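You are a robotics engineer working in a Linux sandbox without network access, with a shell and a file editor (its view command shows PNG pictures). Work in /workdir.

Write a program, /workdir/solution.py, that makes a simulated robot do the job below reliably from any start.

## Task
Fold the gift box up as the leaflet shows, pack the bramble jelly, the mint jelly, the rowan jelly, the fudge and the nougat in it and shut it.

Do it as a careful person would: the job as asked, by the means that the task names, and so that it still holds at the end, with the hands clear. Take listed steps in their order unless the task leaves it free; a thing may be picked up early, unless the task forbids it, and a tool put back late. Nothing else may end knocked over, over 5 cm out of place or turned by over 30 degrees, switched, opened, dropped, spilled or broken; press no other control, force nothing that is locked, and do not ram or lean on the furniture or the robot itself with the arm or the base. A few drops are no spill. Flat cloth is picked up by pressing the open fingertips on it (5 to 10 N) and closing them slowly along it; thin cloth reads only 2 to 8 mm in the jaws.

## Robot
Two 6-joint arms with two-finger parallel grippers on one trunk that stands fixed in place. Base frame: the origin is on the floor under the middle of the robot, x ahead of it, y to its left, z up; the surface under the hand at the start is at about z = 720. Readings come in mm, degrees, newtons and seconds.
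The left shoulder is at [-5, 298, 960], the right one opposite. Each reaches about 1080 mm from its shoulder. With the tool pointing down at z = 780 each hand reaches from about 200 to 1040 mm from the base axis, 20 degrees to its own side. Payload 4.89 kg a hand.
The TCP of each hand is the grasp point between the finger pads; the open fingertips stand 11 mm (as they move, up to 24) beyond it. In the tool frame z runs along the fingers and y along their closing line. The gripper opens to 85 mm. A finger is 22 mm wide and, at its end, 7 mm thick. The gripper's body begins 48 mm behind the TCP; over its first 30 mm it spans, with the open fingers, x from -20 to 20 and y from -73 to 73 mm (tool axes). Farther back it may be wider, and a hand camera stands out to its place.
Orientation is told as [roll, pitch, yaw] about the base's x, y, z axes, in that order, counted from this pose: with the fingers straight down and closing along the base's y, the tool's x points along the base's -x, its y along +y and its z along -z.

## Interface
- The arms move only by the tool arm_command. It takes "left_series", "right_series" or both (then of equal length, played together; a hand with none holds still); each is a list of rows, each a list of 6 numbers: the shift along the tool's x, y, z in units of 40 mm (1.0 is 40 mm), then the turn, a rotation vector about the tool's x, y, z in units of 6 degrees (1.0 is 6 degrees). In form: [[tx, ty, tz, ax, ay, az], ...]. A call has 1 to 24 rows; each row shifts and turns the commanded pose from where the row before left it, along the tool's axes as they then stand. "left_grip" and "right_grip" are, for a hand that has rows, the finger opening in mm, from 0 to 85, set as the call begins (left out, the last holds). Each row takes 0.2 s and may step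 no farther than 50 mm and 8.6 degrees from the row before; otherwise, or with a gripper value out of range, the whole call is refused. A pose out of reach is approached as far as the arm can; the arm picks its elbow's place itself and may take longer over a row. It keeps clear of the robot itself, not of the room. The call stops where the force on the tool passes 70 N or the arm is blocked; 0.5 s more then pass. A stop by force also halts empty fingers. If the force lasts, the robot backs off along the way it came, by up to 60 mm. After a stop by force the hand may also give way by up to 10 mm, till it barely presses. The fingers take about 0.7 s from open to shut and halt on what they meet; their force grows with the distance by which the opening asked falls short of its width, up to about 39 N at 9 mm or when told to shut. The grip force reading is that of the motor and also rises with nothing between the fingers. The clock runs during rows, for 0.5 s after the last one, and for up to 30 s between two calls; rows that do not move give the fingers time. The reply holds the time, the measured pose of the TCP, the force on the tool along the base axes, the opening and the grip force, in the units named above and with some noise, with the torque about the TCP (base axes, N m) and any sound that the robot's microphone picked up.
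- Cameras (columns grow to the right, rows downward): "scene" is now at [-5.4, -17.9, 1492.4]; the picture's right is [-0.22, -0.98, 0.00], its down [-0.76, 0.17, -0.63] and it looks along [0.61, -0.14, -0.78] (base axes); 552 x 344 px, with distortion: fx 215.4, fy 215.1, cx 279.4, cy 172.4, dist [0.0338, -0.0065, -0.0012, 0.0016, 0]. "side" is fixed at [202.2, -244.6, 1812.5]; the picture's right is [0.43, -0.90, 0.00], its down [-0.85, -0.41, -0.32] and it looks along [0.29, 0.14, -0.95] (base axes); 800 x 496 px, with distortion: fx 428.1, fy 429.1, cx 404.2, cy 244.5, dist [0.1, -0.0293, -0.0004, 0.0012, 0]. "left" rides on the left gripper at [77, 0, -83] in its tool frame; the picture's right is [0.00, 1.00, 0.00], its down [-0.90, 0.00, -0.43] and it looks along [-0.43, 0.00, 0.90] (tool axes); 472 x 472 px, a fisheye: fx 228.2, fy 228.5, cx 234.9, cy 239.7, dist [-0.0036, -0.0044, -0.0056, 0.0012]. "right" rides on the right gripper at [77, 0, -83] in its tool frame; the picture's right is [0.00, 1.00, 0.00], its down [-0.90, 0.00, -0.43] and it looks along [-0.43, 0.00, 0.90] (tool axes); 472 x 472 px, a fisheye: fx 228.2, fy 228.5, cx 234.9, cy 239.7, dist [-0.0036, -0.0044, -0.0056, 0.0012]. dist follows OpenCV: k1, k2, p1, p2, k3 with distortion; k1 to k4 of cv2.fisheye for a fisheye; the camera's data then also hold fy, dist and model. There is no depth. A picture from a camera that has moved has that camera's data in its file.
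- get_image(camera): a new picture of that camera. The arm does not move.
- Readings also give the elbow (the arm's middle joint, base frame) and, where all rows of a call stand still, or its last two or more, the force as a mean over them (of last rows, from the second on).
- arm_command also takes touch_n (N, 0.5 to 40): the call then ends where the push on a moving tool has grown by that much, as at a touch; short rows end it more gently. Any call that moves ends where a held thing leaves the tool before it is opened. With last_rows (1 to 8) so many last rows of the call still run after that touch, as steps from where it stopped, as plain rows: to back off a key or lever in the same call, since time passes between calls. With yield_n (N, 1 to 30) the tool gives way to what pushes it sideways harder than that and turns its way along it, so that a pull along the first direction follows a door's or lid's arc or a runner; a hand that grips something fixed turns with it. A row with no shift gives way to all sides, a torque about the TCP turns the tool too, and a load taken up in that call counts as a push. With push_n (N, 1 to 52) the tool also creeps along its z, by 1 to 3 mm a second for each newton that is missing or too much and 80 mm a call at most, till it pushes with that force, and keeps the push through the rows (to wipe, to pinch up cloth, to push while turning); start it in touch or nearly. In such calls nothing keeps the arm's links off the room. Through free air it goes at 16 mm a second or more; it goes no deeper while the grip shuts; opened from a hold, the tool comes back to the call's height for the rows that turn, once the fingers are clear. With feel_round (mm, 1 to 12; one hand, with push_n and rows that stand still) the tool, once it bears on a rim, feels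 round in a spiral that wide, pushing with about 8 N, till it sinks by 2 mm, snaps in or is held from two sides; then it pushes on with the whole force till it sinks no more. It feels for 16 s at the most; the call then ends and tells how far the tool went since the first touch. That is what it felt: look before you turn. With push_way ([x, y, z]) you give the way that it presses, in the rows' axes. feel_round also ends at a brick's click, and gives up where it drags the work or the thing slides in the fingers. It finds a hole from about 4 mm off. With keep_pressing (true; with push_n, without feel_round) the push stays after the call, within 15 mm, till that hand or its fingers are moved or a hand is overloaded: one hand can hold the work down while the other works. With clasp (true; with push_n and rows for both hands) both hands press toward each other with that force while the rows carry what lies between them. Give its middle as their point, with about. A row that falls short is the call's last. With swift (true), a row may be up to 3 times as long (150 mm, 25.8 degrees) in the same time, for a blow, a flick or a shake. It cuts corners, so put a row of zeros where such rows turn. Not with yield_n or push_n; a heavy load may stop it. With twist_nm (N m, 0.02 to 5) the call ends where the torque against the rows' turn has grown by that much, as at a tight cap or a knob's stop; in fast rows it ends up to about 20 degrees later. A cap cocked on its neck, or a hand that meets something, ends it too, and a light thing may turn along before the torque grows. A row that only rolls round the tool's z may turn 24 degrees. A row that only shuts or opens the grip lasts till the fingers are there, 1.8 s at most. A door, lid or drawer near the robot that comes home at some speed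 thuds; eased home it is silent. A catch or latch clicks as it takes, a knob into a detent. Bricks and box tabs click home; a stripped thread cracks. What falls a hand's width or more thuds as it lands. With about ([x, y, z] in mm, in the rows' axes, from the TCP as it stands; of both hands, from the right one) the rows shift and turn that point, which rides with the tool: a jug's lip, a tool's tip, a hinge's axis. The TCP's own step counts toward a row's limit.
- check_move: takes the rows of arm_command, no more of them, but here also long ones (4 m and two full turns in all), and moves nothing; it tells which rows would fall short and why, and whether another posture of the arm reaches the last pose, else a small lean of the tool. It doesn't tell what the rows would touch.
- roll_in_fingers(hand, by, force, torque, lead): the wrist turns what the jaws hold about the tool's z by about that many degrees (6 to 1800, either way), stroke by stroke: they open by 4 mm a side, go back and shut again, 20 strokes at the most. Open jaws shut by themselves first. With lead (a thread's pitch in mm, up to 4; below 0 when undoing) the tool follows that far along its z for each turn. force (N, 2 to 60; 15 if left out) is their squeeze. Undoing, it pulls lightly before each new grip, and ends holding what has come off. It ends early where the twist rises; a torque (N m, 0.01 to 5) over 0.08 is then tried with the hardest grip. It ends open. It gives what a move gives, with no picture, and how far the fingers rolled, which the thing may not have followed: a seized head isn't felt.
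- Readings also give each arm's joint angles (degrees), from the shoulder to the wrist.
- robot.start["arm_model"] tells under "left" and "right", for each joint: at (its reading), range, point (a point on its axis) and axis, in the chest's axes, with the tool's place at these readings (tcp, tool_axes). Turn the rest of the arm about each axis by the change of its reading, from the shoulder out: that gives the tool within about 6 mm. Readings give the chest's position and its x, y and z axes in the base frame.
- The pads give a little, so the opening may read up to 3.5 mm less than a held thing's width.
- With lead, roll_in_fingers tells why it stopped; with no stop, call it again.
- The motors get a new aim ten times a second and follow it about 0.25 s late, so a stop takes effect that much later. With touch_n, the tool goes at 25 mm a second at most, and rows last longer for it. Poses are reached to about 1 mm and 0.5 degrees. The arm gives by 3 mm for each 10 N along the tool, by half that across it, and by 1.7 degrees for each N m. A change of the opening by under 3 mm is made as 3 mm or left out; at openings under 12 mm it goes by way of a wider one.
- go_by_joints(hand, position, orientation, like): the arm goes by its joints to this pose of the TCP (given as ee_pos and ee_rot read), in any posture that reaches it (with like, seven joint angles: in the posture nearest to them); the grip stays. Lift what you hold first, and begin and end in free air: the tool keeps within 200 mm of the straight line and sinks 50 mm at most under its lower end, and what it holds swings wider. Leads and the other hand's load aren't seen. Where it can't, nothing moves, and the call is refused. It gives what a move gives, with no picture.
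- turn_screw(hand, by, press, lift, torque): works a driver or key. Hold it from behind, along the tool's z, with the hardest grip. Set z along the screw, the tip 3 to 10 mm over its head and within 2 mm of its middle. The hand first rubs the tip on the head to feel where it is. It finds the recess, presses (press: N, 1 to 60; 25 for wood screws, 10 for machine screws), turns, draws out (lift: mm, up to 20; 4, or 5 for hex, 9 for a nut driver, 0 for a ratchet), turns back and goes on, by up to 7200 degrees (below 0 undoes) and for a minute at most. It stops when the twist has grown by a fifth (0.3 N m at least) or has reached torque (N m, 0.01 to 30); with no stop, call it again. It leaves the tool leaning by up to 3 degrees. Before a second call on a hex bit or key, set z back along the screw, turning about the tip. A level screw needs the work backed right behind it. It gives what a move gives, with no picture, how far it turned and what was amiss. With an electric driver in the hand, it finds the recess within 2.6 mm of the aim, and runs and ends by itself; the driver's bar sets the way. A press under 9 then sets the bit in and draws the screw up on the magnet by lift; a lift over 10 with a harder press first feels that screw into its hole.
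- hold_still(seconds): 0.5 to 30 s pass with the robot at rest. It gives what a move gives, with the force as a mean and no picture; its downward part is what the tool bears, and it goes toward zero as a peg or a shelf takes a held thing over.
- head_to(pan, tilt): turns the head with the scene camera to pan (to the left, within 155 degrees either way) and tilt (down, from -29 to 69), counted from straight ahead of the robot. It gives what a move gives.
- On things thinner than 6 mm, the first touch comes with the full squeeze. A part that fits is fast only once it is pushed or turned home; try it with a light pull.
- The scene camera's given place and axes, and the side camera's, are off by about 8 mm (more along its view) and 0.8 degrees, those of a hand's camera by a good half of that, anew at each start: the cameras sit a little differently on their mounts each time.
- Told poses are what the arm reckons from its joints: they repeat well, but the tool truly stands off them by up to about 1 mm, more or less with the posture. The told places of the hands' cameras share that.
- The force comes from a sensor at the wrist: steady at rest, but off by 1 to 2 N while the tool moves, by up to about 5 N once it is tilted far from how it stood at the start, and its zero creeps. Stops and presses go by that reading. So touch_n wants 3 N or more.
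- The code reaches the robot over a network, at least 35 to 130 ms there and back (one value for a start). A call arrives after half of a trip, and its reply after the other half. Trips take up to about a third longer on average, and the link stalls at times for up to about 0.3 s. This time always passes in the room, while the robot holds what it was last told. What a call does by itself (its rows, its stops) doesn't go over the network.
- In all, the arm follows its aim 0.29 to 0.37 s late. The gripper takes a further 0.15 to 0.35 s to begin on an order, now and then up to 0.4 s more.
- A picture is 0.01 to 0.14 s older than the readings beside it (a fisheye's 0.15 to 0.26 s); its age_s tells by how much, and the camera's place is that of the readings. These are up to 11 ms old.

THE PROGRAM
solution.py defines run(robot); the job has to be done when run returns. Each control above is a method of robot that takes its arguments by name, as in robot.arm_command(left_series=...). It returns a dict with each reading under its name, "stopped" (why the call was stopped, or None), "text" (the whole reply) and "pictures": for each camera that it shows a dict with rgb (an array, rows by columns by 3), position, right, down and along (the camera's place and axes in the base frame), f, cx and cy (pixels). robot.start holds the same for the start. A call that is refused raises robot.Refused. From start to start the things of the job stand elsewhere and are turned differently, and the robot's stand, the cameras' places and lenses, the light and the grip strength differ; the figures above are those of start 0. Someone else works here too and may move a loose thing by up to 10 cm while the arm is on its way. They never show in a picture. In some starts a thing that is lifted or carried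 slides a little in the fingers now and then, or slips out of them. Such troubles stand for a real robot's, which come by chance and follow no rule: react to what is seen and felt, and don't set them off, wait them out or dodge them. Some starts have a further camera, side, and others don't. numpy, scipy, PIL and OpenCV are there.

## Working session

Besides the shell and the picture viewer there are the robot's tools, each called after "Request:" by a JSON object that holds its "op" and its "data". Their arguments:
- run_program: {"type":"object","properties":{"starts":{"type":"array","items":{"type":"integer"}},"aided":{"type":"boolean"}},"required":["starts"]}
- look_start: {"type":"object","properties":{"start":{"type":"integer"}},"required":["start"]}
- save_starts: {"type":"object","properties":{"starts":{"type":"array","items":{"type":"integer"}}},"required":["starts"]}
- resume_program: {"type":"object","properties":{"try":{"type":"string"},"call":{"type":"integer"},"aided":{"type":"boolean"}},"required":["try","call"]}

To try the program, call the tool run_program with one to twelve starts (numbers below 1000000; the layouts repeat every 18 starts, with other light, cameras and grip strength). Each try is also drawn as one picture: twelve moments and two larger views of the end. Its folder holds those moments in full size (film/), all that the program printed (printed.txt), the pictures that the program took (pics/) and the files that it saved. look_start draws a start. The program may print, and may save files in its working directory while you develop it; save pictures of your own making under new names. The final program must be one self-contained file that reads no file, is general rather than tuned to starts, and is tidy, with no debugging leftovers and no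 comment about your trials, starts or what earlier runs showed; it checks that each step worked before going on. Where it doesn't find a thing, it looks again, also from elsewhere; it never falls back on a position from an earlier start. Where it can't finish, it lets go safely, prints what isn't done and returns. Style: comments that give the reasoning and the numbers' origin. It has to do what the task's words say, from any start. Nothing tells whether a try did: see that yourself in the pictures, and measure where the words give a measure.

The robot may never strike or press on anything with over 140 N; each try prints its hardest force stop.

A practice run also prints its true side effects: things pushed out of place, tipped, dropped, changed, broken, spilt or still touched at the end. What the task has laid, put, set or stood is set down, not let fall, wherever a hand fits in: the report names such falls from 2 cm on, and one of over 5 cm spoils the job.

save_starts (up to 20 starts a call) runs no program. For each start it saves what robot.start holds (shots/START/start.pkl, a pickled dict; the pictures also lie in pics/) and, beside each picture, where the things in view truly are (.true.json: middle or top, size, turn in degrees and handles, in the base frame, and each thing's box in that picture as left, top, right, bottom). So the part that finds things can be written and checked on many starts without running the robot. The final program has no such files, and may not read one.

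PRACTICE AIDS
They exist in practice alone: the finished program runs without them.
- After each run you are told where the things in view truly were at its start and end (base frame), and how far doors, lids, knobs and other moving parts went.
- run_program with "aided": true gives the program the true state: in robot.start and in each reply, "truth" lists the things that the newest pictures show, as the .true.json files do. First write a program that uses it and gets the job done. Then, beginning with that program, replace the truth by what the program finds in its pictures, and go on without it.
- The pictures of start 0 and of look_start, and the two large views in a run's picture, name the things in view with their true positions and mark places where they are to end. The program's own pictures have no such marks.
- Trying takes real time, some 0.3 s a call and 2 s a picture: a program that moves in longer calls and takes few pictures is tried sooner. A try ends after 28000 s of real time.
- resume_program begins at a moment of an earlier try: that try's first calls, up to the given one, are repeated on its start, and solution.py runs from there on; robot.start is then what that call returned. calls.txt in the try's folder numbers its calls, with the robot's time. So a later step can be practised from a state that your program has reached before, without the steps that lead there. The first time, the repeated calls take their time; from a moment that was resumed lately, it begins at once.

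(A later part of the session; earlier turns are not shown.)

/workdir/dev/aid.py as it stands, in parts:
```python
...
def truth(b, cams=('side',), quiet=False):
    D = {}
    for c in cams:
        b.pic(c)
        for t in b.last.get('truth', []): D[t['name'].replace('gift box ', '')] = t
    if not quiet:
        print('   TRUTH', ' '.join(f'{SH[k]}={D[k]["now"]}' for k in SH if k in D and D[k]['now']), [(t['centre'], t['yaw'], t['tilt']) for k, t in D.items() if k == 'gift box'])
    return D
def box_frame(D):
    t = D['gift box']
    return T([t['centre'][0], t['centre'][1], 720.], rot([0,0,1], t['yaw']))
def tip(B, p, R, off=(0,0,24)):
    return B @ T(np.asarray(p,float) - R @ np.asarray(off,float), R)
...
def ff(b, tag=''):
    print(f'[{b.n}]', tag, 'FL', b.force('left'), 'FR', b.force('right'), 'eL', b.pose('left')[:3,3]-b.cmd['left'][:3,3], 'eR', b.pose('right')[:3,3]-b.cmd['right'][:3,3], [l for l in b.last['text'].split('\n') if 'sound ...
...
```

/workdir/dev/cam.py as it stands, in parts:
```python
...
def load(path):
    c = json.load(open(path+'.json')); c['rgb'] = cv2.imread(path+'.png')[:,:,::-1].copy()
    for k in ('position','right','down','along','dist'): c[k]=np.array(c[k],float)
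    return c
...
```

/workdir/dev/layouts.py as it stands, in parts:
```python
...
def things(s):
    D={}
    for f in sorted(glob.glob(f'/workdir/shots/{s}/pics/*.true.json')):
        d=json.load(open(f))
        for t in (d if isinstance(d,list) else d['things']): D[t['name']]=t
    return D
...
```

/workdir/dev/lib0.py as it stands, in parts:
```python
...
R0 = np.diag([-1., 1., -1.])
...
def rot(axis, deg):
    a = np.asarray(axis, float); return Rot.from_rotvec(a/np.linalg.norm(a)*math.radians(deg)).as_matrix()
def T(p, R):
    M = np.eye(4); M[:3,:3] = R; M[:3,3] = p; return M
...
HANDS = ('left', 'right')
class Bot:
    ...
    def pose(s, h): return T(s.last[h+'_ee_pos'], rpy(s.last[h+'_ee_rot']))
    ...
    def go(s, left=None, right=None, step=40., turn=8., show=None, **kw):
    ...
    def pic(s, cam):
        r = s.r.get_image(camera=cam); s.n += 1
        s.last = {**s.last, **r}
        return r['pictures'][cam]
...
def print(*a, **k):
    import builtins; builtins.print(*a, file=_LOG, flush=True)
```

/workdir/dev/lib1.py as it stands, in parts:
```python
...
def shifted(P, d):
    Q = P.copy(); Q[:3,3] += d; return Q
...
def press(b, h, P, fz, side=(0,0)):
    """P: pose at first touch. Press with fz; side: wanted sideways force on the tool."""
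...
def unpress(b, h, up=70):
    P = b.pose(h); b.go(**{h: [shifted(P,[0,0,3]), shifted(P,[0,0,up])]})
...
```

```bash
cd /workdir; ls shots/13 shots/13/pics; cat shots/13/pics/000_scene.true.json | head -c 6000; echo; cat shots/13/pics/000_left.json; python3 -c "
import pickle
s=pickle.load(open('shots/13/start.pkl','rb'));print(s.keys());print(s['text']);print(s['arm_model'])"
```

```text
shots/13:
pics
start.pkl

shots/13/pics:
000_left.json
000_left.png
000_left.true.json
000_right.json
000_right.png
000_right.true.json
000_scene.json
000_scene.png
000_scene.true.json
000_side.json
000_side.png
000_side.true.json
{"time_s": 0.0, "things": [{"name": "gift box", "centre": [712.0, -84.0, 721.0], "size": [193.0, 173.0, 3.0], "yaw": -2.0, "tilt": 0, "foot_top_z": [720.0, 723.0], "box": [282, 203, 331, 244]}, {"name": "bramble jelly", "centre": [566.0, -392.0, 741.0], "size": [43.0, 43.0, 42.0], "yaw": 47.0, "tilt": 0, "foot_top_z": [720.0, 762.0], "box": [393, 244, 409, 261]}, {"name": "gift box inside", "top": [712.0, -83.0, 723.0], "size": [166.0, 136.0], "yaw": -2.0}, {"name": "mint jelly", "centre": [852.0, -454.0, 741.0], "size": [43.0, 43.0, 42.0], "yaw": -39.0, "tilt": 0, "foot_top_z": [720.0, 762.0], "box": [386, 188, 399, 200]}, {"name": "rowan jelly", "centre": [759.0, -348.0, 741.0], "size": [43.0, 43.0, 42.0], "yaw": 115.0, "tilt": 0, "foot_top_z": [720.0, 762.0], "box": [366, 203, 379, 218]}, {"name": "fudge", "centre": [606.0, 310.0, 732.0], "size": [70.0, 42.0, 24.0], "yaw": -125.0, "tilt": 0, "foot_top_z": [720.0, 744.0], "box": [184, 233, 207, 253]}, {"name": "nougat", "centre": [900.0, 342.0, 732.0], "size": [70.0, 42.0, 24.0], "yaw": 74.0, "tilt": 0, "foot_top_z": [720.0, 744.0], "box": [196, 182, 215, 194]}, {"name": "gift box left lid wing", "centre":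 [608.0, 142.0, 721.0], "handles": [[593.0, 154.0, 721.0]], "moves": "turns", "axis": [0.03, 1.0, 0.0], "pivot": [628.0, 138.0, 721.0], "now": 0.0, "shut_open": [90.0, 0.0], "box": [224, 239, 266, 250]}, {"name": "gift box left back ear", "centre": [594.0, 31.0, 721.0], "handles": [[605.0, 53.0, 721.0]], "moves": "turns", "axis": [1.0, -0.03, 0.0], "pivot": [592.0, 3.0, 721.0], "now": 0.0, "shut_open": [90.0, 0.0], "box": [265, 242, 283, 254]}, {"name": "gift box lid", "centre": [720.0, 135.0, 721.0], "moves": "turns", "axis": [1.0, -0.03, 0.0], "pivot": [717.0, 53.0, 721.0], "now": 0.0, "shut_open": [90.0, 0.0], "box": [222, 203, 271, 241]}, {"name": "gift box back wall", "centre": [716.0, 28.0, 721.0], "moves": "turns", "axis": [1.0, -0.03, 0.0], "pivot": [715.0, 2.0, 721.0], "now": -0.0, "shut_open": [90.0, 0.0], "box": [267, 203, 283, 242]}, {"name": "gift box left side", "centre": [590.0, -80.0, 721.0], "moves": "turns", "axis": [0.03, 1.0, 0.0], "pivot": [616.0, -81.0, 721.0], "now": 0.0, "shut_open": [90.0, 0.0], "box": [282, 242, 331, 257]}, {"name": "gift box left front ear", "centre": [586.0, -193.0, 721.0], "handles": [[596.0, -216.0, 721.0]], "moves": "turns", "axis": [-1.0, 0.03, 0.0], "pivot": [587.0, -163.0, 721.0], "now": -0.0, "shut_open": [90.0, 0.0], "box": [330, 245, 348, 257]}, {"name": "gift box inner wall", "centre": [706.0, -254.0, 721.0], "handles": [[706.0, -271.0, 721.0]], "moves": "turns", "axis": [-1.0, 0.03, 0.0], "pivot": [707.0, -229.0, 721.0], "now": -0.0, "shut_open": [90.0, 0.0], "box": [340, 206, 361, 244]}, {"name": "gift box lid flap", "centre": [723.0, 237.0, 721.0], "handles": [[724.0, 251.0, 721.0]], "moves": "turns", "axis": [1.0, -0.03, 0.0], "pivot": [723.0, 216.0, 721.0], "now": 0.0, "shut_open": [90.0, 0.0], "box": [212, 204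, 232, 238]}, {"name": "gift box wall top", "centre": [707.0, -226.0, 721.0], "moves": "turns", "axis": [-1.0, 0.03, 0.0], "pivot": [707.0, -222.0, 721.0], "now": -0.0, "shut_open": [90.0, 0.0], "box": [338, 206, 347, 244]}]}
{"position": [477.0, 92.4, 1079.3], "right": [-0.0018, 1.0, -0.0007], "down": [0.9023, 0.0019, 0.4311], "along": [0.4311, 0.0002, -0.9023], "f": 228.2, "cx": 234.9, "cy": 239.7, "fy": 228.5, "dist": [-0.0036, -0.0044, -0.0056, 0.0012], "model": "fisheye", "age_s": 0.238}dict_keys(['stopped', 'text', 'time_s', 'left_ee_pos', 'left_ee_rot', 'left_ft_force', 'left_torque', 'left_grip_width', 'left_gripper_force', 'left_joint angles', 'left_elbow', 'right_ee_pos', 'right_ee_rot', 'right_ft_force', 'right_torque', 'right_grip_width', 'right_gripper_force', 'right_joint angles', 'right_elbow', 'chest position', 'chest axes', 'head pan, tilt', 'pictures', 'arm_model'])
time_s: 0.0
left_ee_pos: [552.8, 93.0, 996.2]
left_ee_rot: [0.0, -0.1, 0.0]
left_ft_force: [0.0, 0.0, 0.0]
left_torque: [0.0, 0.0, 0.0]
left_grip_width: 85.1
left_gripper_force: 0.0
left_joint angles: [20.5, 14.6, 0.0, 95.2, 110.0, 90.0, 20.5]
left_elbow: [158.1, 376.0, 1370.8]
right_ee_pos: [570.2, -351.2, 1026.4]
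right_ee_rot: [0.0, 0.0, 0.1]
right_ft_force: [0.0, 0.0, 0.0]
right_torque: [0.0, 0.0, 0.0]
right_grip_width: 85.1
right_gripper_force: 0.0
right_joint angles: [-7.4, 3.0, 0.0, 104.2, 107.3, 90.0, -7.5]
right_elbow: [83.1, -416.0, 1384.1]
chest position: [-0.2, -0.1, 960.0]
chest axes: [[1.0, 0.0004, 0.0], [-0.0004, 1.0, 0.0], [0.0, 0.0, 1.0]]
head pan, tilt: [0.9, 37.9]
{'left': {'at': [20.49, 14.63, 0.0, 95.24, 109.95, 90.01, 20.49], 'range': [[-170.0, 170.0], [-95.0, 112.0], [0.0, 0.0], [2.0, 164.0], [-66.0, 273.0], [-170.0, 170.0], [-175.0, 175.0]], 'point': [[60.0, 420.0, 0.0], [11.7, 290.7, 0.0], [11.7, 290.7, 0.0], [158.1, 375.9, 411.2], [503.4, 246.8, 278.0], [459.0, 127.8, 278.0], [552.8, 92.8, 178.1]], 'axis': [[0.0, 0.0, -1.0], [0.3501, 0.9367, 0.0], [0.0, 0.0, 0.0], [0.3501, 0.9367, 0.0], [-0.3501, -0.9367, 0.0], [0.9367, -0.3501, 0.0014], [-0.0014, 0.0003, 1.0]], 'slides': [False, False, False, False, False, False, False], 'tcp': [553.0, 92.8, 36.1], 'tool_axes': [[-1.0, 0.0, -0.0014], [0.0, 1.0, -0.0003], [0.0014, -0.0003, -1.0]]}, 'right': {'at': [-7.42, 3.04, 0.0, 104.19, 107.26, 89.99, -7.47], 'range': [[-170.0, 170.0], [-95.0, 112.0], [0.0, 0.0], [2.0, 164.0], [-66.0, 273.0], [-170.0, 170.0], [-175.0, 175.0]], 'point': [[60.0, -420.0, 0.0], [77.8, -283.2, 0.0], [77.8, -283.2, 0.0], [83.3, -416.0, 424.4], [454.5, -464.3, 308.3], [470.9, -338.4, 308.3], [570.2, -351.3, 208.4]], 'axis': [[0.0, 0.0, 1.0], [0.1292, 0.9916, 0.0], [0.0, 0.0, 0.0], [0.1292, 0.9916, 0.0], [-0.1292, -0.9916, 0.0], [-0.9916, 0.1292, -0.0005], [0.0006, 0.0001, -1.0]], 'slides': [False, False, False, False, False, False, False], 'tcp': [570.2, -351.3, 66.3], 'tool_axes': [[-1.0, -0.0008, -0.0006], [-0.0008, 1.0, 0.0001], [0.0006, 0.0001, -1.0]]}}
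```

```bash
cd /workdir; python3 dev/layouts.py
```

```text
0 box [659.0, -186.0] -24.0 | bra(562,-589) min(779,-501) row(479,-495) fud(589,305) nou(477,268) side
1 box [795.0, -130.0] -174.0 | bra(562,-370) min(577,-502) row(699,-539) fud(791,158) nou(629,179) side
2 box [683.0, 30.0] -25.0 | bra(578,-177) min(781,-275) row(686,-231) fud(645,425) nou(960,438) side
3 box [715.0, -112.0] 4.0 | bra(668,-356) min(856,-330) row(767,-396) fud(610,391) nou(587,277) side
4 box [756.0, 79.0] 28.0 | bra(683,-218) min(634,-147) row(956,-177) fud(807,467) nou(1008,534) side
5 box [651.0, -85.0] -16.0 | bra(534,-313) min(660,-321) row(729,-427) fud(750,505) nou(727,339) side
6 box [799.0, -60.0] -8.0 | bra(639,-256) min(701,-352) row(740,-453) fud(775,403) nou(899,429) side
7 box [748.0, -156.0] 24.0 | bra(621,-339) min(781,-437) row(851,-392) fud(779,364) nou(898,295) side
8 box [681.0, -118.0] 4.0 | bra(603,-516) min(887,-340) row(692,-398) fud(920,266) nou(756,344) side
9 box [770.0, 81.0] 5.0 | bra(736,-249) min(776,-421) row(974,-219) fud(724,503) nou(847,489) side
10 box [667.0, -80.0] 27.0 | bra(592,-433) min(729,-502) row(513,-271) fud(655,289) nou(887,341) side
11 box [630.0, -29.0] 32.0 | bra(634,-435) min(882,-152) row(786,-329) fud(788,468) nou(582,486) lea(928,161)y-82 side
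12 box [661.0, -46.0] 3.0 | bra(672,-350) min(580,-340) row(832,-399) fud(610,478) nou(743,338) side
13 box [712.0, -84.0] -2.0 | bra(566,-392) min(852,-454) row(759,-348) fud(606,310) nou(900,342) side
14 box [723.0, -99.0] 17.0 | bra(765,-501) min(804,-330) row(877,-355) fud(664,337) nou(984,331) side
15 box [742.0, -20.0] 16.0 | bra(941,-154) min(648,-323) row(728,-438) fud(994,289) nou(671,501) side
16 box [675.0, 70.0] -175.0 | bra(528,-218) min(620,-542) row(684,-491) fud(635,408) nou(532,277) side
17 box [714.0, -151.0] -12.0 | bra(889,-393) min(605,-444) row(723,-415) fud(658,392) nou(901,219) side
```

View /workdir/pics/a.png

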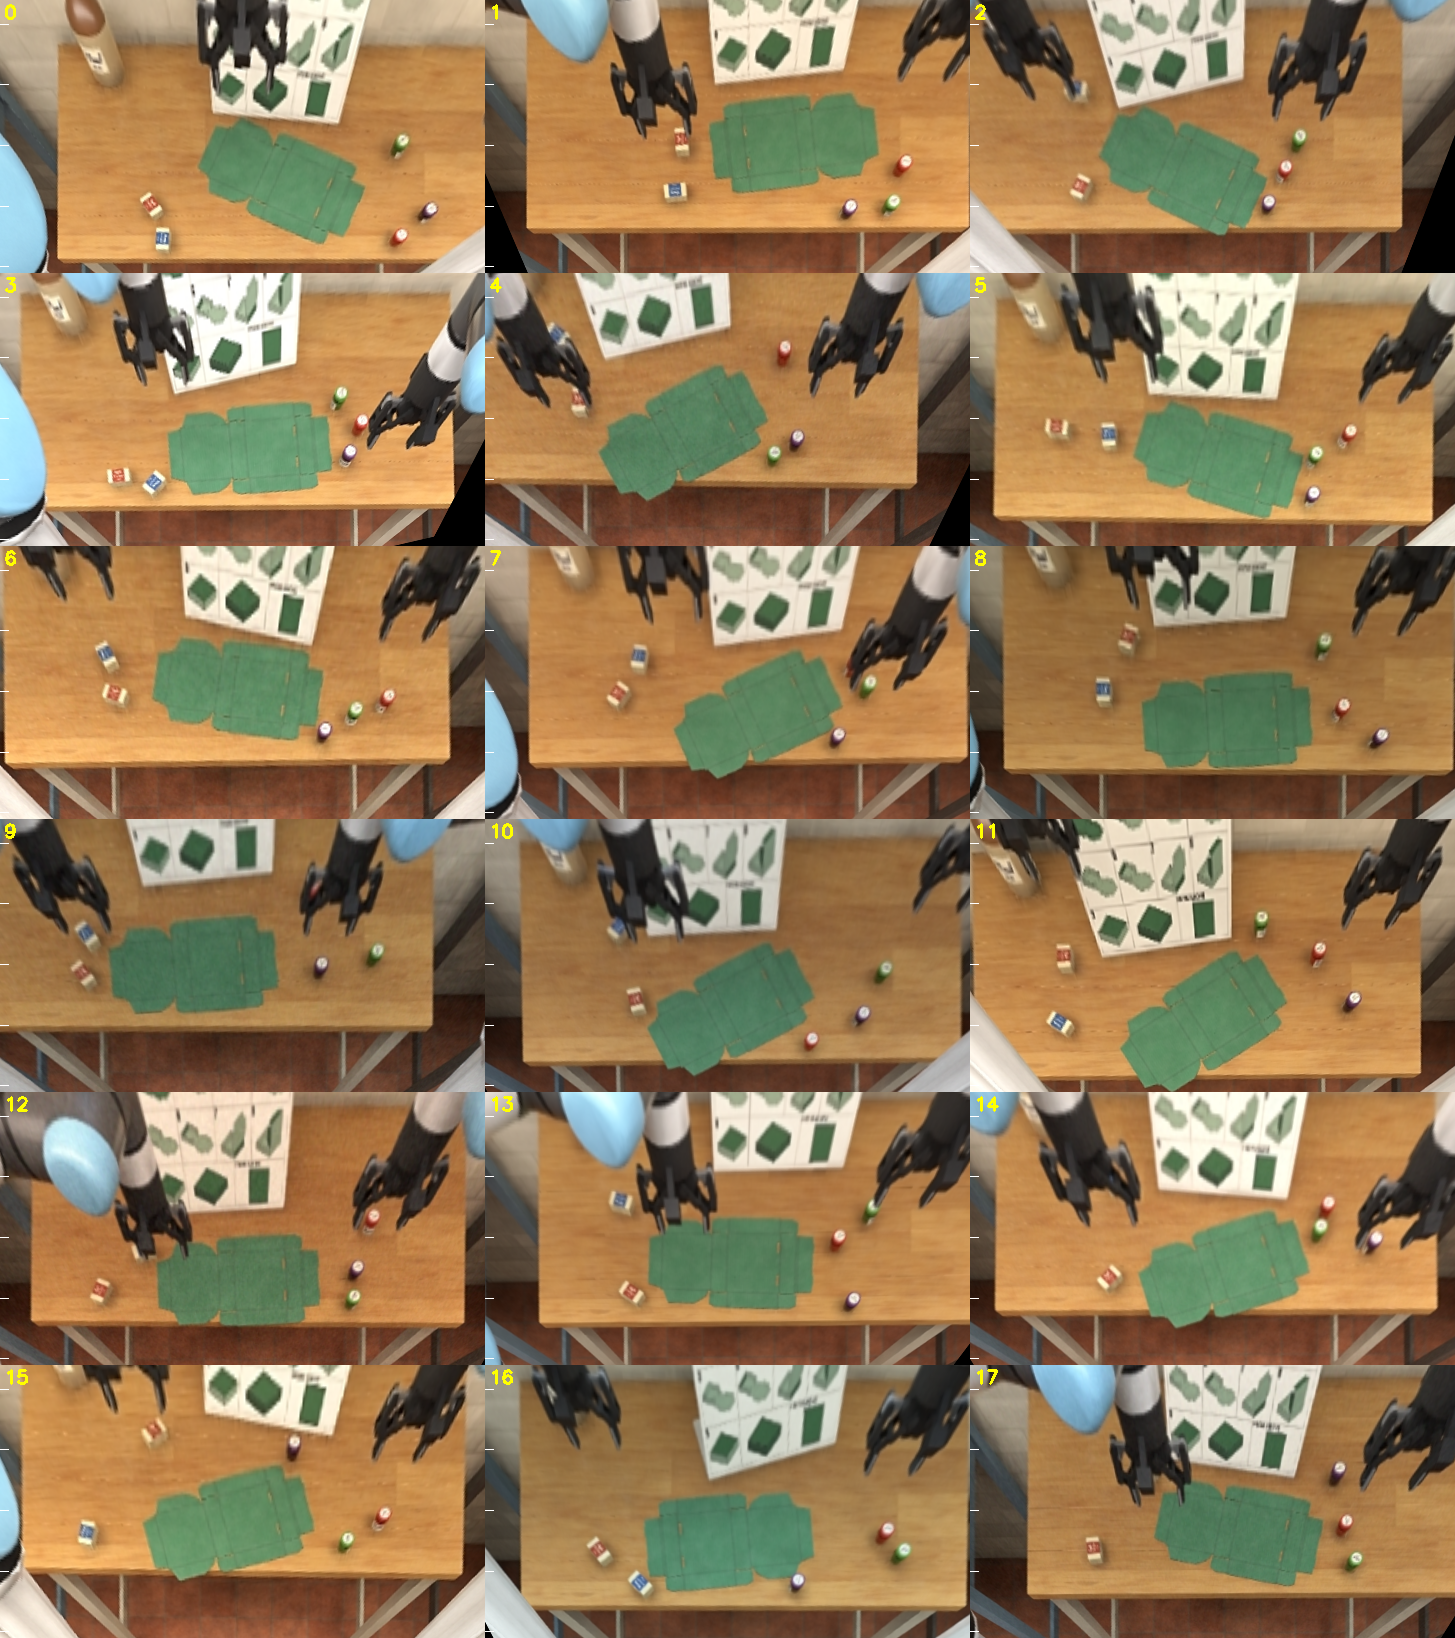

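View /workdir/start0/pics/000_side.png

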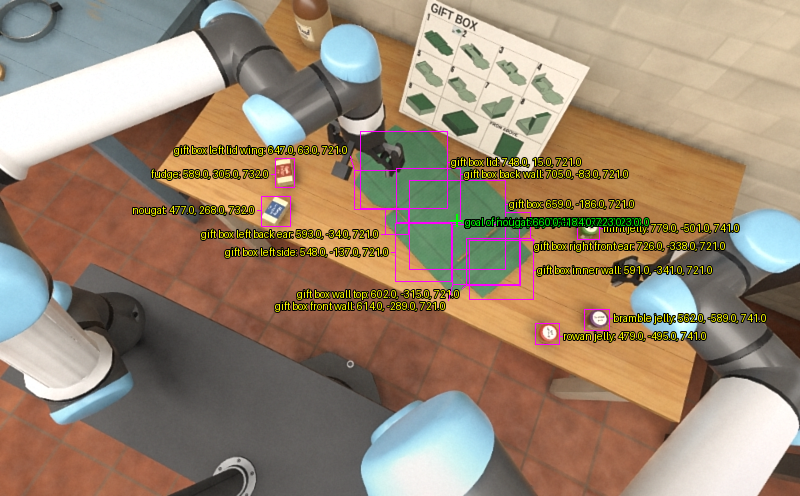

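```bash
cd /workdir; python3 - <<'E'
import cv2, numpy as np, sys
sys.path.insert(0,'dev'); from layouts import things
print({tuple(things(s)['gift box']['size']) for s in range(18)})
ims=[cv2.imread(f'shots/{s}/pics/000_{c}.png') for s,c in ((13,'left'),(13,'right'),(9,'left'),(16,'right'),(11,'left'),(12,'right'))]
cv2.imwrite('pics/a.png',np.vstack([np.hstack(ims[:3]),np.hstack(ims[3:])]))
E
cat runs/025*/log.txt | tail -12; cat runs/031*/log.txt | tail -8; cat runs/031*/printed.txt | tail -20
```

```text
{(193.0, 173.0, 3.0)}
[7] -7 F [0.8 0.1 9.1] w 0.0 err [-0.  -0.1  5.1] []
   TRUTH LS=88.7 RS=88.7 LFE=89.6 RFE=89.6 LBE=82.4 RBE=81.9 FW=89.7 WT=79.3 IW=99.8 [([716.0, -84.0, 722.0], -2.0, 0)]
   TEXT ['heard: click, click']
[10] -11 F [ 1.2 -0.4 15.8] w 0.0 err [0.7 0.  8.8] ['heard: click, click']
   TRUTH LS=88.8 RS=88.8 LFE=89.7 RFE=89.7 LBE=82.4 RBE=81.9 FW=89.8 WT=80.3 IW=98.8 [([716.0, -84.0, 722.0], -2.0, 0)]
[13] -15 F [-0.8  0.2 23.3] w 0.0 err [ 1.7  0.7 12.6] []
   TRUTH LS=88.9 RS=88.9 LFE=90.5 RFE=90.5 LBE=82.4 RBE=81.9 FW=90.5 WT=84.0 IW=95.2 [([716.0, -84.0, 722.0], -2.0, 0)]
[16] -19 F [ 0.3  0.4 29.8] w 0.0 err [ 2.4  0.7 16.2] []
   TRUTH LS=89.1 RS=89.1 LFE=90.2 RFE=90.2 LBE=82.4 RBE=81.9 FW=90.3 WT=87.0 IW=92.2 [([716.0, -84.0, 722.0], -2.0, 0)]
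[19] up F [-0.7  0.1 -0.4] w 0.0 err [-0.4 -0.4  0.4] []
   TRUTH LS=89.1 RS=89.1 LFE=89.6 LBE=82.4 RBE=81.9 FW=89.4 WT=87.2 IW=92.0 [([715.0, -84.0, 722.0], -2.0, 0)]
left hand would fall short: row 1 (row 1: joint 3 at its end (1 is at the shoulder); short by 86.0 mm and 32.0 degrees; no clear posture reaches the last pose from here)
-64 62 [ 0.1 -0.4 -0.8]
   TRUTH LS=89.5 RS=89.5 LBE=89.5 FW=89.4 WT=87.1 IW=92.1 BW=88.1 LID=92.7 LW=87.9 FL=91.4 []
-64 66 [-0.8 -0.6 -0.7]
   TRUTH LS=89.5 RS=89.5 LBE=89.5 FW=89.4 WT=87.1 IW=92.1 BW=88.1 LID=92.7 LW=87.9 FL=91.4 []
-64 72 [-0.2 -0.6 -0.6]
   TRUTH LS=89.5 RS=89.5 LBE=89.5 FW=89.4 WT=87.1 IW=92.1 BW=88.1 LID=92.7 LW=87.9 FL=91.4 []
-64 80 [-0.4  0.  -0.8]
   TRUTH LS=89.5 RS=89.5 LBE=89.5 FW=89.4 WT=87.1 IW=92.1 BW=88.1 LID=92.7 LW=87.9 FL=91.4 []
```

View /workdir/pics/a.png

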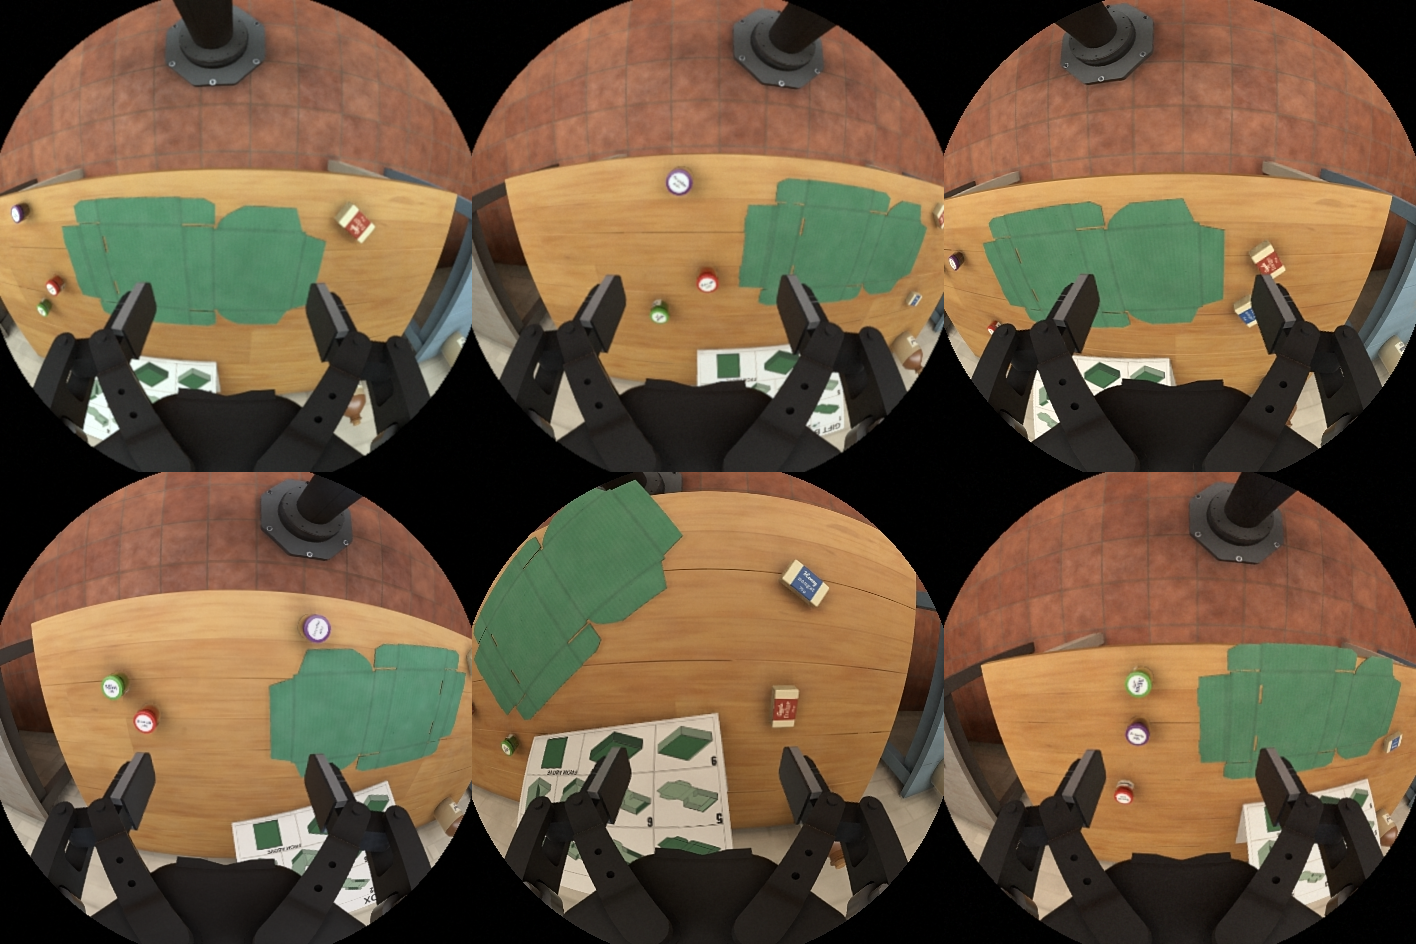

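```bash
cd /workdir; python3 - <<'E'
import sys; sys.path.insert(0,'dev'); from layouts import things
print({tuple(things(s)['gift box']['foot_top_z']) for s in range(18)})
E
cat > dev/e15.py <<'E'
def run(robot):
    b = Bot(robot); D = {t['name']:t for t in robot.start['truth']}; B = box_frame(D)
    c = (B @ [0,74,0,1])[:3]; c[0] = min(c[0], 720); c[1] = np.clip(c[1], -60, 60); log = []
    def views(dx, dy, z, yaw, lean=0, tilt=0):
        P = {}
        for h, m in (('left',1),('right',-1)):
            P[h] = T([c[0]+dx, c[1]+m*dy, z], rot([1,0,0],-m*lean) @ rot([0,1,0],tilt) @ rot([0,0,1],m*yaw) @ R0)
        b.go(**P); b.last.update(robot.hold_still(seconds=.5))
        for h in HANDS:
            p = b.pic(h); log.append((h, b.pose(h), p))
    views(-120,330,1020,0); b.pic('scene')
    views(-20,170,930,0)
    views(0,130,880,-85)
    views(0,200,900,-85,25)
    views(-20,170,880,75)
    views(-90,150,900,0,0,-25)
    views(40,130,860,0,0,15)
    views(0,130,830,-45)
    pickle.dump((log, B), open('views.pkl','wb'))
    B = box_frame(truth(b,('left',)))
    m = 1 if B[1,1] > 0 else -1
    RL = rot([1,0,0], -20) @ R0; RR = rot([1,0,0], 20) @ R0
    pts = [(B @ [0,220,3,1])[:3], (B @ [0,-30,3,1])[:3]][::m]
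    I = np.eye(4)
    press(b,'left',tip(I,pts[0],RL),10); press(b,'right',tip(I,pts[1],RR),10)
    truth(b,('left',))
    for d in ([-20,0,0],[-40,0,0],[0,40,0]):
        b.go(left=shifted(b.cmd['left'],d), right=shifted(b.cmd['right'],d), step=8); ff(b, d); truth(b,('left',))
    b.go(left=shifted(b.cmd['left'],[40,0,0]), right=shifted(b.cmd['right'],[-10,0,0]), step=8); ff(b); truth(b,('left',))
    unpress(b,'left'); unpress(b,'right'); truth(b,('left',))
E
cat dev/lib0.py dev/aid.py dev/lib1.py dev/e15.py > solution.py
```

```text
{(720.0, 723.0)}
```

Request:
{"op": "run_program", "data": {"starts": [13,9,16], "aided": true}}

```text
start 13: the program ran to its end; ended at 53 s after 53 calls; force stops 0; side effects: none; picture: runs/032_start13/film.png
truly, at the start (base frame, mm): gift box middle [712.0, -84.0, 721.0], turned -2.0 degrees; bramble jelly middle [566.0, -392.0, 741.0], turned 47.0 degrees; gift box inside top [712.0, -83.0, 723.0], turned -2.0 degrees; mint jelly middle [852.0, -454.0, 741.0], turned -39.0 degrees; rowan jelly middle [759.0, -348.0, 741.0], turned 115.0 degrees; fudge middle [606.0, 310.0, 732.0], turned -125.0 degrees; nougat middle [900.0, 342.0, 732.0], turned 74.0 degrees; gift box left lid wing middle [608.0, 142.0, 721.0], turned to 0.0 degrees (shut 90.0, open 0.0); gift box left back ear middle [594.0, 31.0, 721.0], turned to 0.0 degrees (shut 90.0, open 0.0); gift box lid middle [720.0, 135.0, 721.0], turned to 0.0 degrees (shut 90.0, open 0.0); gift box back wall middle [716.0, 28.0, 721.0], turned to -0.0 degrees (shut 90.0, open 0.0); gift box left side middle [590.0, -80.0, 721.0], turned to 0.0 degrees (shut 90.0, open 0.0); gift box left front ear middle [586.0, -193.0, 721.0], turned to -0.0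 degrees (shut 90.0, open 0.0); gift box inner wall middle [706.0, -254.0, 721.0], turned to -0.0 degrees (shut 90.0, open 0.0); gift box lid flap middle [723.0, 237.0, 721.0], turned to 0.0 degrees (shut 90.0, open 0.0); gift box wall top middle [707.0, -226.0, 721.0], turned to -0.0 degrees (shut 90.0, open 0.0)
truly, at the end (base frame, mm): gift box middle [660.0, -50.0, 722.0], turned -6.0 degrees; bramble jelly middle [566.0, -392.0, 741.0], turned 47.0 degrees; gift box inside top [661.0, -49.0, 723.0], turned -6.0 degrees; mint jelly middle [852.0, -454.0, 741.0], turned -39.0 degrees; rowan jelly middle [759.0, -348.0, 741.0], turned 115.0 degrees; fudge middle [608.0, 337.0, 732.0], turned -127.0 degrees; nougat middle [900.0, 342.0, 732.0], turned 74.0 degrees; gift box lid middle [685.0, 167.0, 721.0], turned to -0.0 degrees (shut 90.0, open 0.0); gift box front wall middle [648.0, -162.0, 722.0], turned to 0.0 degrees (shut 90.0, open 0.0); gift box lid flap middle [696.0, 269.0, 722.0], turned to 0.1 degrees (shut 90.0, open 0.0); gift box right lid wing middle [796.0, 158.0, 722.0], turned to 0.0 degrees (shut 90.0, open 0.0); gift box wall top middle [645.0, -191.0, 722.0], turned to 0.0 degrees (shut 90.0, open 0.0); gift box left side middle [539.0, -37.0, 722.0], turned to 0.0 degrees (shut 90.0, open 0.0); gift box left lid wing middle [574.0, 183.0, 722.0], turned to 0.0 degrees (shut 90.0, open 0.0); gift box back wall middle [673.0, 61.0, 722.0], turned to 0.0 degrees (shut 90.0, open 0.0); gift box left front ear middle [527.0, -149.0, 722.0], turned to 0.0 degrees (shut 90.0, open 0.0)
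truly, parts that move: gift box left lid wing turns from 90 (shut) to 0 (open) degrees: 0 at the start, 0 to 0 on the way, 0 at the end; gift box left back ear turns from 90 (shut) to 0 (open) degrees: 0 at the start, 0 to 0 on the way, 0 at the end; gift box lid turns from 90 (shut) to 0 (open) degrees: 0 at the start, 0 to 0 on the way, -0 at the end; gift box back wall turns from 90 (shut) to 0 (open) degrees: -0 at the start, -0 to -0 on the way, 0 at the end; gift box left side turns from 90 (shut) to 0 (open) degrees: 0 at the start, 0 to 0 on the way, 0 at the end; gift box left front ear turns from 90 (shut) to 0 (open) degrees: -0 at the start, -0 to -0 on the way, 0 at the end; gift box inner wall turns from 90 (shut) to 0 (open) degrees: -0 at the start, -0 to -0 on the way, -0 at the end; gift box lid flap turns from 90 (shut) to 0 (open) degrees: 0 at the start, 0 to 0.1 on the way, 0.1 at the end

start 9: the program ran to its end; ended at 50 s after 52 calls; force stops 0; side effects: none; picture: runs/032_start9/film.png
truly, at the start (base frame, mm): gift box middle [770.0, 81.0, 721.0], turned 5.0 degrees; bramble jelly middle [736.0, -249.0, 741.0], turned 6.0 degrees; gift box inside top [770.0, 83.0, 723.0], turned 5.0 degrees; mint jelly middle [776.0, -421.0, 741.0], turned 12.0 degrees; rowan jelly middle [974.0, -219.0, 741.0], turned 171.0 degrees; fudge middle [724.0, 503.0, 732.0], turned -142.0 degrees; nougat middle [847.0, 489.0, 732.0], turned 38.0 degrees; gift box left lid wing middle [641.0, 294.0, 721.0], turned to 0.0 degrees (shut 90.0, open 0.0); gift box left front ear middle [657.0, -41.0, 721.0], turned to -0.0 degrees (shut 90.0, open 0.0); gift box left back ear middle [639.0, 183.0, 721.0], turned to 0.0 degrees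 (shut 90.0, open 0.0); gift box lid middle [752.0, 300.0, 721.0], turned to 0.0 degrees (shut 90.0, open 0.0); gift box lid flap middle [744.0, 402.0, 721.0], turned to 0.0 degrees (shut 90.0, open 0.0); gift box inner wall middle [784.0, -88.0, 721.0], turned to -0.0 degrees (shut 90.0, open 0.0); gift box wall top middle [781.0, -60.0, 721.0], turned to -0.0 degrees (shut 90.0, open 0.0); gift box front wall middle [779.0, -31.0, 721.0], turned to -0.0 degrees (shut 90.0, open 0.0); gift box back wall middle [761.0, 193.0, 721.0], turned to -0.0 degrees (shut 90.0, open 0.0)
truly, at the end (base frame, mm): gift box middle [719.0, 115.0, 722.0], turned 0.0 degrees; bramble jelly middle [736.0, -249.0, 741.0], turned 6.0 degrees; gift box inside top [719.0, 117.0, 723.0], turned 0.0 degrees; mint jelly middle [776.0, -421.0, 741.0], turned 12.0 degrees; rowan jelly middle [974.0, -219.0, 741.0], turned 171.0 degrees; fudge middle [724.0, 503.0, 732.0], turned -142.0 degrees; nougat middle [847.0, 489.0, 732.0], turned 38.0 degrees; gift box lid middle [720.0, 334.0, 722.0], turned to -0.0 degrees (shut 90.0, open 0.0); gift box front wall middle [719.0, 3.0, 722.0], turned to 0.0 degrees (shut 90.0, open 0.0); gift box lid flap middle [721.0, 437.0, 722.0], turned to 0.0 degrees (shut 90.0, open 0.0); gift box right lid wing middle [832.0, 337.0, 722.0], turned to 0.1 degrees (shut 90.0, open 0.0); gift box wall top middle [719.0, -26.0, 722.0], turned to 0.0 degrees (shut 90.0, open 0.0); gift box left side middle [597.0, 116.0, 722.0], turned to 0.0 degrees (shut 90.0, open 0.0); gift box left lid wing middle [609.0, 338.0, 722.0], turned to 0.1 degrees (shut 90.0, open 0.0); gift box back wall middle [720.0, 227.0, 722.0], turned to 0.0 degrees (shut 90.0, open 0.0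); gift box left front ear middle [597.0, 3.0, 722.0], turned to 0.0 degrees (shut 90.0, open 0.0)
truly, parts that move: gift box left lid wing turns from 90 (shut) to 0 (open) degrees: 0 at the start, 0 to 0.1 on the way, 0.1 at the end; gift box left front ear turns from 90 (shut) to 0 (open) degrees: -0 at the start, -0 to -0 on the way, 0 at the end; gift box left back ear turns from 90 (shut) to 0 (open) degrees: 0 at the start, 0 to 0 on the way, 0 at the end; gift box lid turns from 90 (shut) to 0 (open) degrees: 0 at the start, 0 to 0 on the way, -0 at the end; gift box lid flap turns from 90 (shut) to 0 (open) degrees: 0 at the start, 0 to 0 on the way, 0 at the end; gift box inner wall turns from 90 (shut) to 0 (open) degrees: -0 at the start, -0 to -0 on the way, 0 at the end; gift box wall top turns from 90 (shut) to 0 (open) degrees: -0 at the start, -0 to -0 on the way, 0 at the end; gift box front wall turns from 90 (shut) to 0 (open) degrees: -0 at the start, -0 to -0 on the way, 0 at the end

start 16: the program ran to its end; ended at 52 s after 52 calls; force stops 0; side effects: none; picture: runs/032_start16/film.png
truly, at the start (base frame, mm): gift box middle [675.0, 70.0, 721.0], turned -175.0 degrees; bramble jelly middle [528.0, -218.0, 741.0], turned 165.0 degrees; gift box inside top [675.0, 68.0, 723.0], turned -175.0 degrees; mint jelly middle [620.0, -542.0, 741.0], turned 85.0 degrees; rowan jelly middle [684.0, -491.0, 741.0], turned 85.0 degrees; fudge middle [635.0, 408.0, 732.0], turned -141.0 degrees; nougat middle [532.0, 277.0, 732.0], turned 47.0 degrees; gift box inner wall middle [659.0, 239.0, 721.0], turned to -0.0 degrees (shut 90.0, open 0.0); gift box wall top middle [662.0, 210.0, 721.0], turned to -0.0 degrees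 (shut 90.0, open 0.0); gift box front wall middle [665.0, 182.0, 721.0], turned to -0.0 degrees (shut 90.0, open 0.0); gift box left front ear middle [786.0, 193.0, 721.0], turned to -0.0 degrees (shut 90.0, open 0.0); gift box right front ear middle [543.0, 170.0, 721.0], turned to -0.0 degrees (shut 90.0, open 0.0); gift box lid flap middle [705.0, -251.0, 721.0], turned to 0.0 degrees (shut 90.0, open 0.0); gift box right lid wing middle [585.0, -162.0, 721.0], turned to 0.0 degrees (shut 90.0, open 0.0); gift box left side middle [797.0, 81.0, 721.0], turned to 0.0 degrees (shut 90.0, open 0.0); gift box lid middle [696.0, -149.0, 721.0], turned to 0.0 degrees (shut 90.0, open 0.0)
truly, at the end (base frame, mm): gift box middle [643.0, 101.0, 722.0], turned -179.0 degrees; bramble jelly middle [500.0, -221.0, 741.0], turned 171.0 degrees; gift box inside top [643.0, 99.0, 723.0], turned -179.0 degrees; mint jelly middle [620.0, -542.0, 741.0], turned 85.0 degrees; rowan jelly middle [684.0, -491.0, 741.0], turned 85.0 degrees; fudge middle [635.0, 408.0, 732.0], turned -141.0 degrees; nougat middle [518.0, 307.0, 732.0], turned 23.0 degrees; gift box lid middle [646.0, -118.0, 721.0], turned to 0.0 degrees (shut 90.0, open 0.0); gift box front wall middle [642.0, 213.0, 722.0], turned to 0.1 degrees (shut 90.0, open 0.0); gift box right lid wing middle [534.0, -123.0, 722.0], turned to 0.5 degrees (shut 90.0, open 0.0); gift box wall top middle [641.0, 242.0, 722.0], turned to 0.1 degrees (shut 90.0, open 0.0); gift box lid flap middle [647.0, -221.0, 722.0], turned to 0.0 degrees (shut 90.0, open 0.0); gift box back wall middle [645.0, -11.0, 722.0], turned to -0.0 degrees (shut 90.0, open 0.0); gift box left side middle [765.0, 103.0, 722.0], turned to 0.0 degrees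 (shut 90.0, open 0.0); gift box inner wall middle [641.0, 271.0, 722.0], turned to 0.1 degrees (shut 90.0, open 0.0); gift box left front ear middle [764.0, 215.0, 722.0], turned to 0.0 degrees (shut 90.0, open 0.0)
truly, parts that move: gift box inner wall turns from 90 (shut) to 0 (open) degrees: -0 at the start, -0 to 0.1 on the way, 0.1 at the end; gift box wall top turns from 90 (shut) to 0 (open) degrees: -0 at the start, -0 to 0.1 on the way, 0.1 at the end; gift box front wall turns from 90 (shut) to 0 (open) degrees: -0 at the start, -0 to 0.1 on the way, 0.1 at the end; gift box left front ear turns from 90 (shut) to 0 (open) degrees: -0 at the start, -0 to -0 on the way, 0 at the end; gift box right front ear turns from 90 (shut) to 0 (open) degrees: -0 at the start, -0 to -0 on the way, 0 at the end; gift box lid flap turns from 90 (shut) to 0 (open) degrees: 0 at the start, 0 to 0 on the way, 0 at the end; gift box right lid wing turns from 90 (shut) to 0 (open) degrees: 0 at the start, 0 to 0.5 on the way, 0.5 at the end; gift box left side turns from 90 (shut) to 0 (open) degrees: 0 at the start, 0 to 0 on the way, 0 at the end
```

```bash
cd /workdir; for s in 13 9 16; do cat runs/032_start$s/log.txt | cut -c1-170; done; python3 - <<'E'
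import pickle, numpy as np, cv2
log,B=pickle.load(open('runs/032_start13/views.pkl','rb'))
ims=[cv2.resize(p['rgb'][:,:,::-1],(354,354),interpolation=cv2.INTER_AREA) for h,P,p in log]
cv2.imwrite('pics/a.png',np.vstack([np.hstack(ims[i:i+4]) for i in range(0,16,4)]))
print({k:v for k,v in log[0][2].items() if k!='rgb'})
E
```

```text
   TRUTH  [([712.0, -84.0, 721.0], -2.0, 0)]
press left [-2.1 -0.2  9.6]
press right [ 0.2 -0.6  9.8]
   TRUTH  [([712.0, -84.0, 721.0], -2.0, 0)]
[35] [-20, 0, 0] FL [3.3 1.6 9.5] FR [ 3.2 -2.8  9.3] eL [2.4 0.4 5.2] eR [ 2.6 -0.4  5.6] []
   TRUTH  [([696.0, -85.0, 721.0], -2.0, 0)]
[37] [-40, 0, 0] FL [3.9 2.6 8.4] FR [ 3.4 -1.1  9.6] eL [ 2.2 -0.4  5.4] eR [ 2.8 -0.3  5.7] []
   TRUTH  [([660.0, -85.0, 721.0], -2.0, 0)]
[39] [0, 40, 0] FL [-1.5 -4.2 11.9] FR [-0.8 -4.9  9.6] eL [ 0. -2.  5.] eR [ 0.9 -1.8  5.5] []
   TRUTH FL=0.1 [([660.0, -52.0, 721.0], -2.0, 0)]
[41]  FL [-7.2  0.6 11. ] FR [4.5 0.  8.4] eL [-1.8 -1.1  5.2] eR [ 3.  -0.   5.7] []
   TRUTH FL=0.1 [([661.0, -50.0, 721.0], -6.0, 0)]
   TRUTH FL=0.1 [([660.0, -50.0, 722.0], -6.0, 0)]
   TRUTH  [([770.0, 81.0, 721.0], 5.0, 0)]
press left [-0.3 -0.2  8.5]
press right [-2.3 -0.4  8.7]
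   TRUTH  [([770.0, 81.0, 721.0], 5.0, 0)]
[34] [-20, 0, 0] FL [ 3.2 -0.9  9.2] FR [ 4.2 -0.4  8.1] eL [2.6 0.7 4.9] eR [ 1.4 -1.6  4.6] []
   TRUTH  [([754.0, 81.0, 721.0], 5.0, 0)]
[36] [-40, 0, 0] FL [ 3.1 -1.2 10.1] FR [ 4.5 -0.7  6.8] eL [2.2 1.2 4.9] eR [ 1.6 -1.2  4.8] []
   TRUTH  [([719.0, 81.0, 722.0], 5.0, 0)]
[38] [0, 40, 0] FL [-0.1 -4.8  9.4] FR [ 1.  -3.7  7.7] eL [ 0.1 -1.   4.8] eR [ 0.3 -2.2  4.7] []
   TRUTH  [([720.0, 115.0, 721.0], 5.0, 0)]
[40]  FL [-6.  -2.3 11.4] FR [4.1 0.6 5.9] eL [-1.   0.6  4.7] eR [ 1.  -1.1  4.8] []
   TRUTH LW=0.1 RW=0.1 [([720.0, 115.0, 721.0], 0.0, 0)]
   TRUTH LW=0.1 RW=0.1 [([719.0, 115.0, 722.0], 0.0, 0)]
   TRUTH  [([675.0, 70.0, 721.0], -175.0, 0)]
press left [-0.1  0.6  8.4]
press right [-2.1 -0.6  8.7]
   TRUTH  [([675.0, 70.0, 721.0], -175.0, 0)]
[34] [-20, 0, 0] FL [2.8 0.  7. ] FR [ 3.2 -0.6  7.1] eL [ 1.6 -0.   5. ] eR [ 1.4 -0.5  4.6] []
   TRUTH  [([659.0, 70.0, 721.0], -175.0, 0)]
[36] [-40, 0, 0] FL [3.4 0.5 7.9] FR [ 3.4 -0.4  6.8] eL [ 1.9 -0.3  5. ] eR [ 1.3 -1.3  4.5] []
   TRUTH RW=0.5 [([627.0, 69.0, 721.0], -174.0, 0)]
[38] [0, 40, 0] FL [-0.6 -3.7  9.7] FR [-0.3 -3.1  8. ] eL [ 0.6 -2.7  4.9] eR [ 0.3 -2.2  4.6] []
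   TRUTH FW=0.1 WT=0.1 IW=0.1 RW=0.5 [([628.0, 101.0, 721.0], -174.0, 0)]
[40]  FL [-6.4  1.1 11.7] FR [4.1 0.5 6.6] eL [-1.5 -0.6  4.8] eR [ 1.6 -1.   4.6] []
   TRUTH FW=0.1 WT=0.1 IW=0.1 RW=0.5 [([643.0, 101.0, 721.0], -179.0, 0)]
   TRUTH FW=0.1 WT=0.1 IW=0.1 RW=0.5 [([643.0, 101.0, 722.0], -179.0, 0)]
{'position': array([ 518.2,  318.7, 1103.1]), 'right': array([-1.7e-03,  1.0e+00,  3.0e-04]), 'down': array([0.9026, 0.0014, 0.4307]), 'along': array([ 0.4307,  0.001 , -0.9026]), 'f': 228.2, 'cx': 234.9, 'cy': 239.7, 'fy': 228.5, 'dist': array([-0.0036, -0.0044, -0.0056,  0.0012]), 'model': 'fisheye', 'age_s': 0.22}
```

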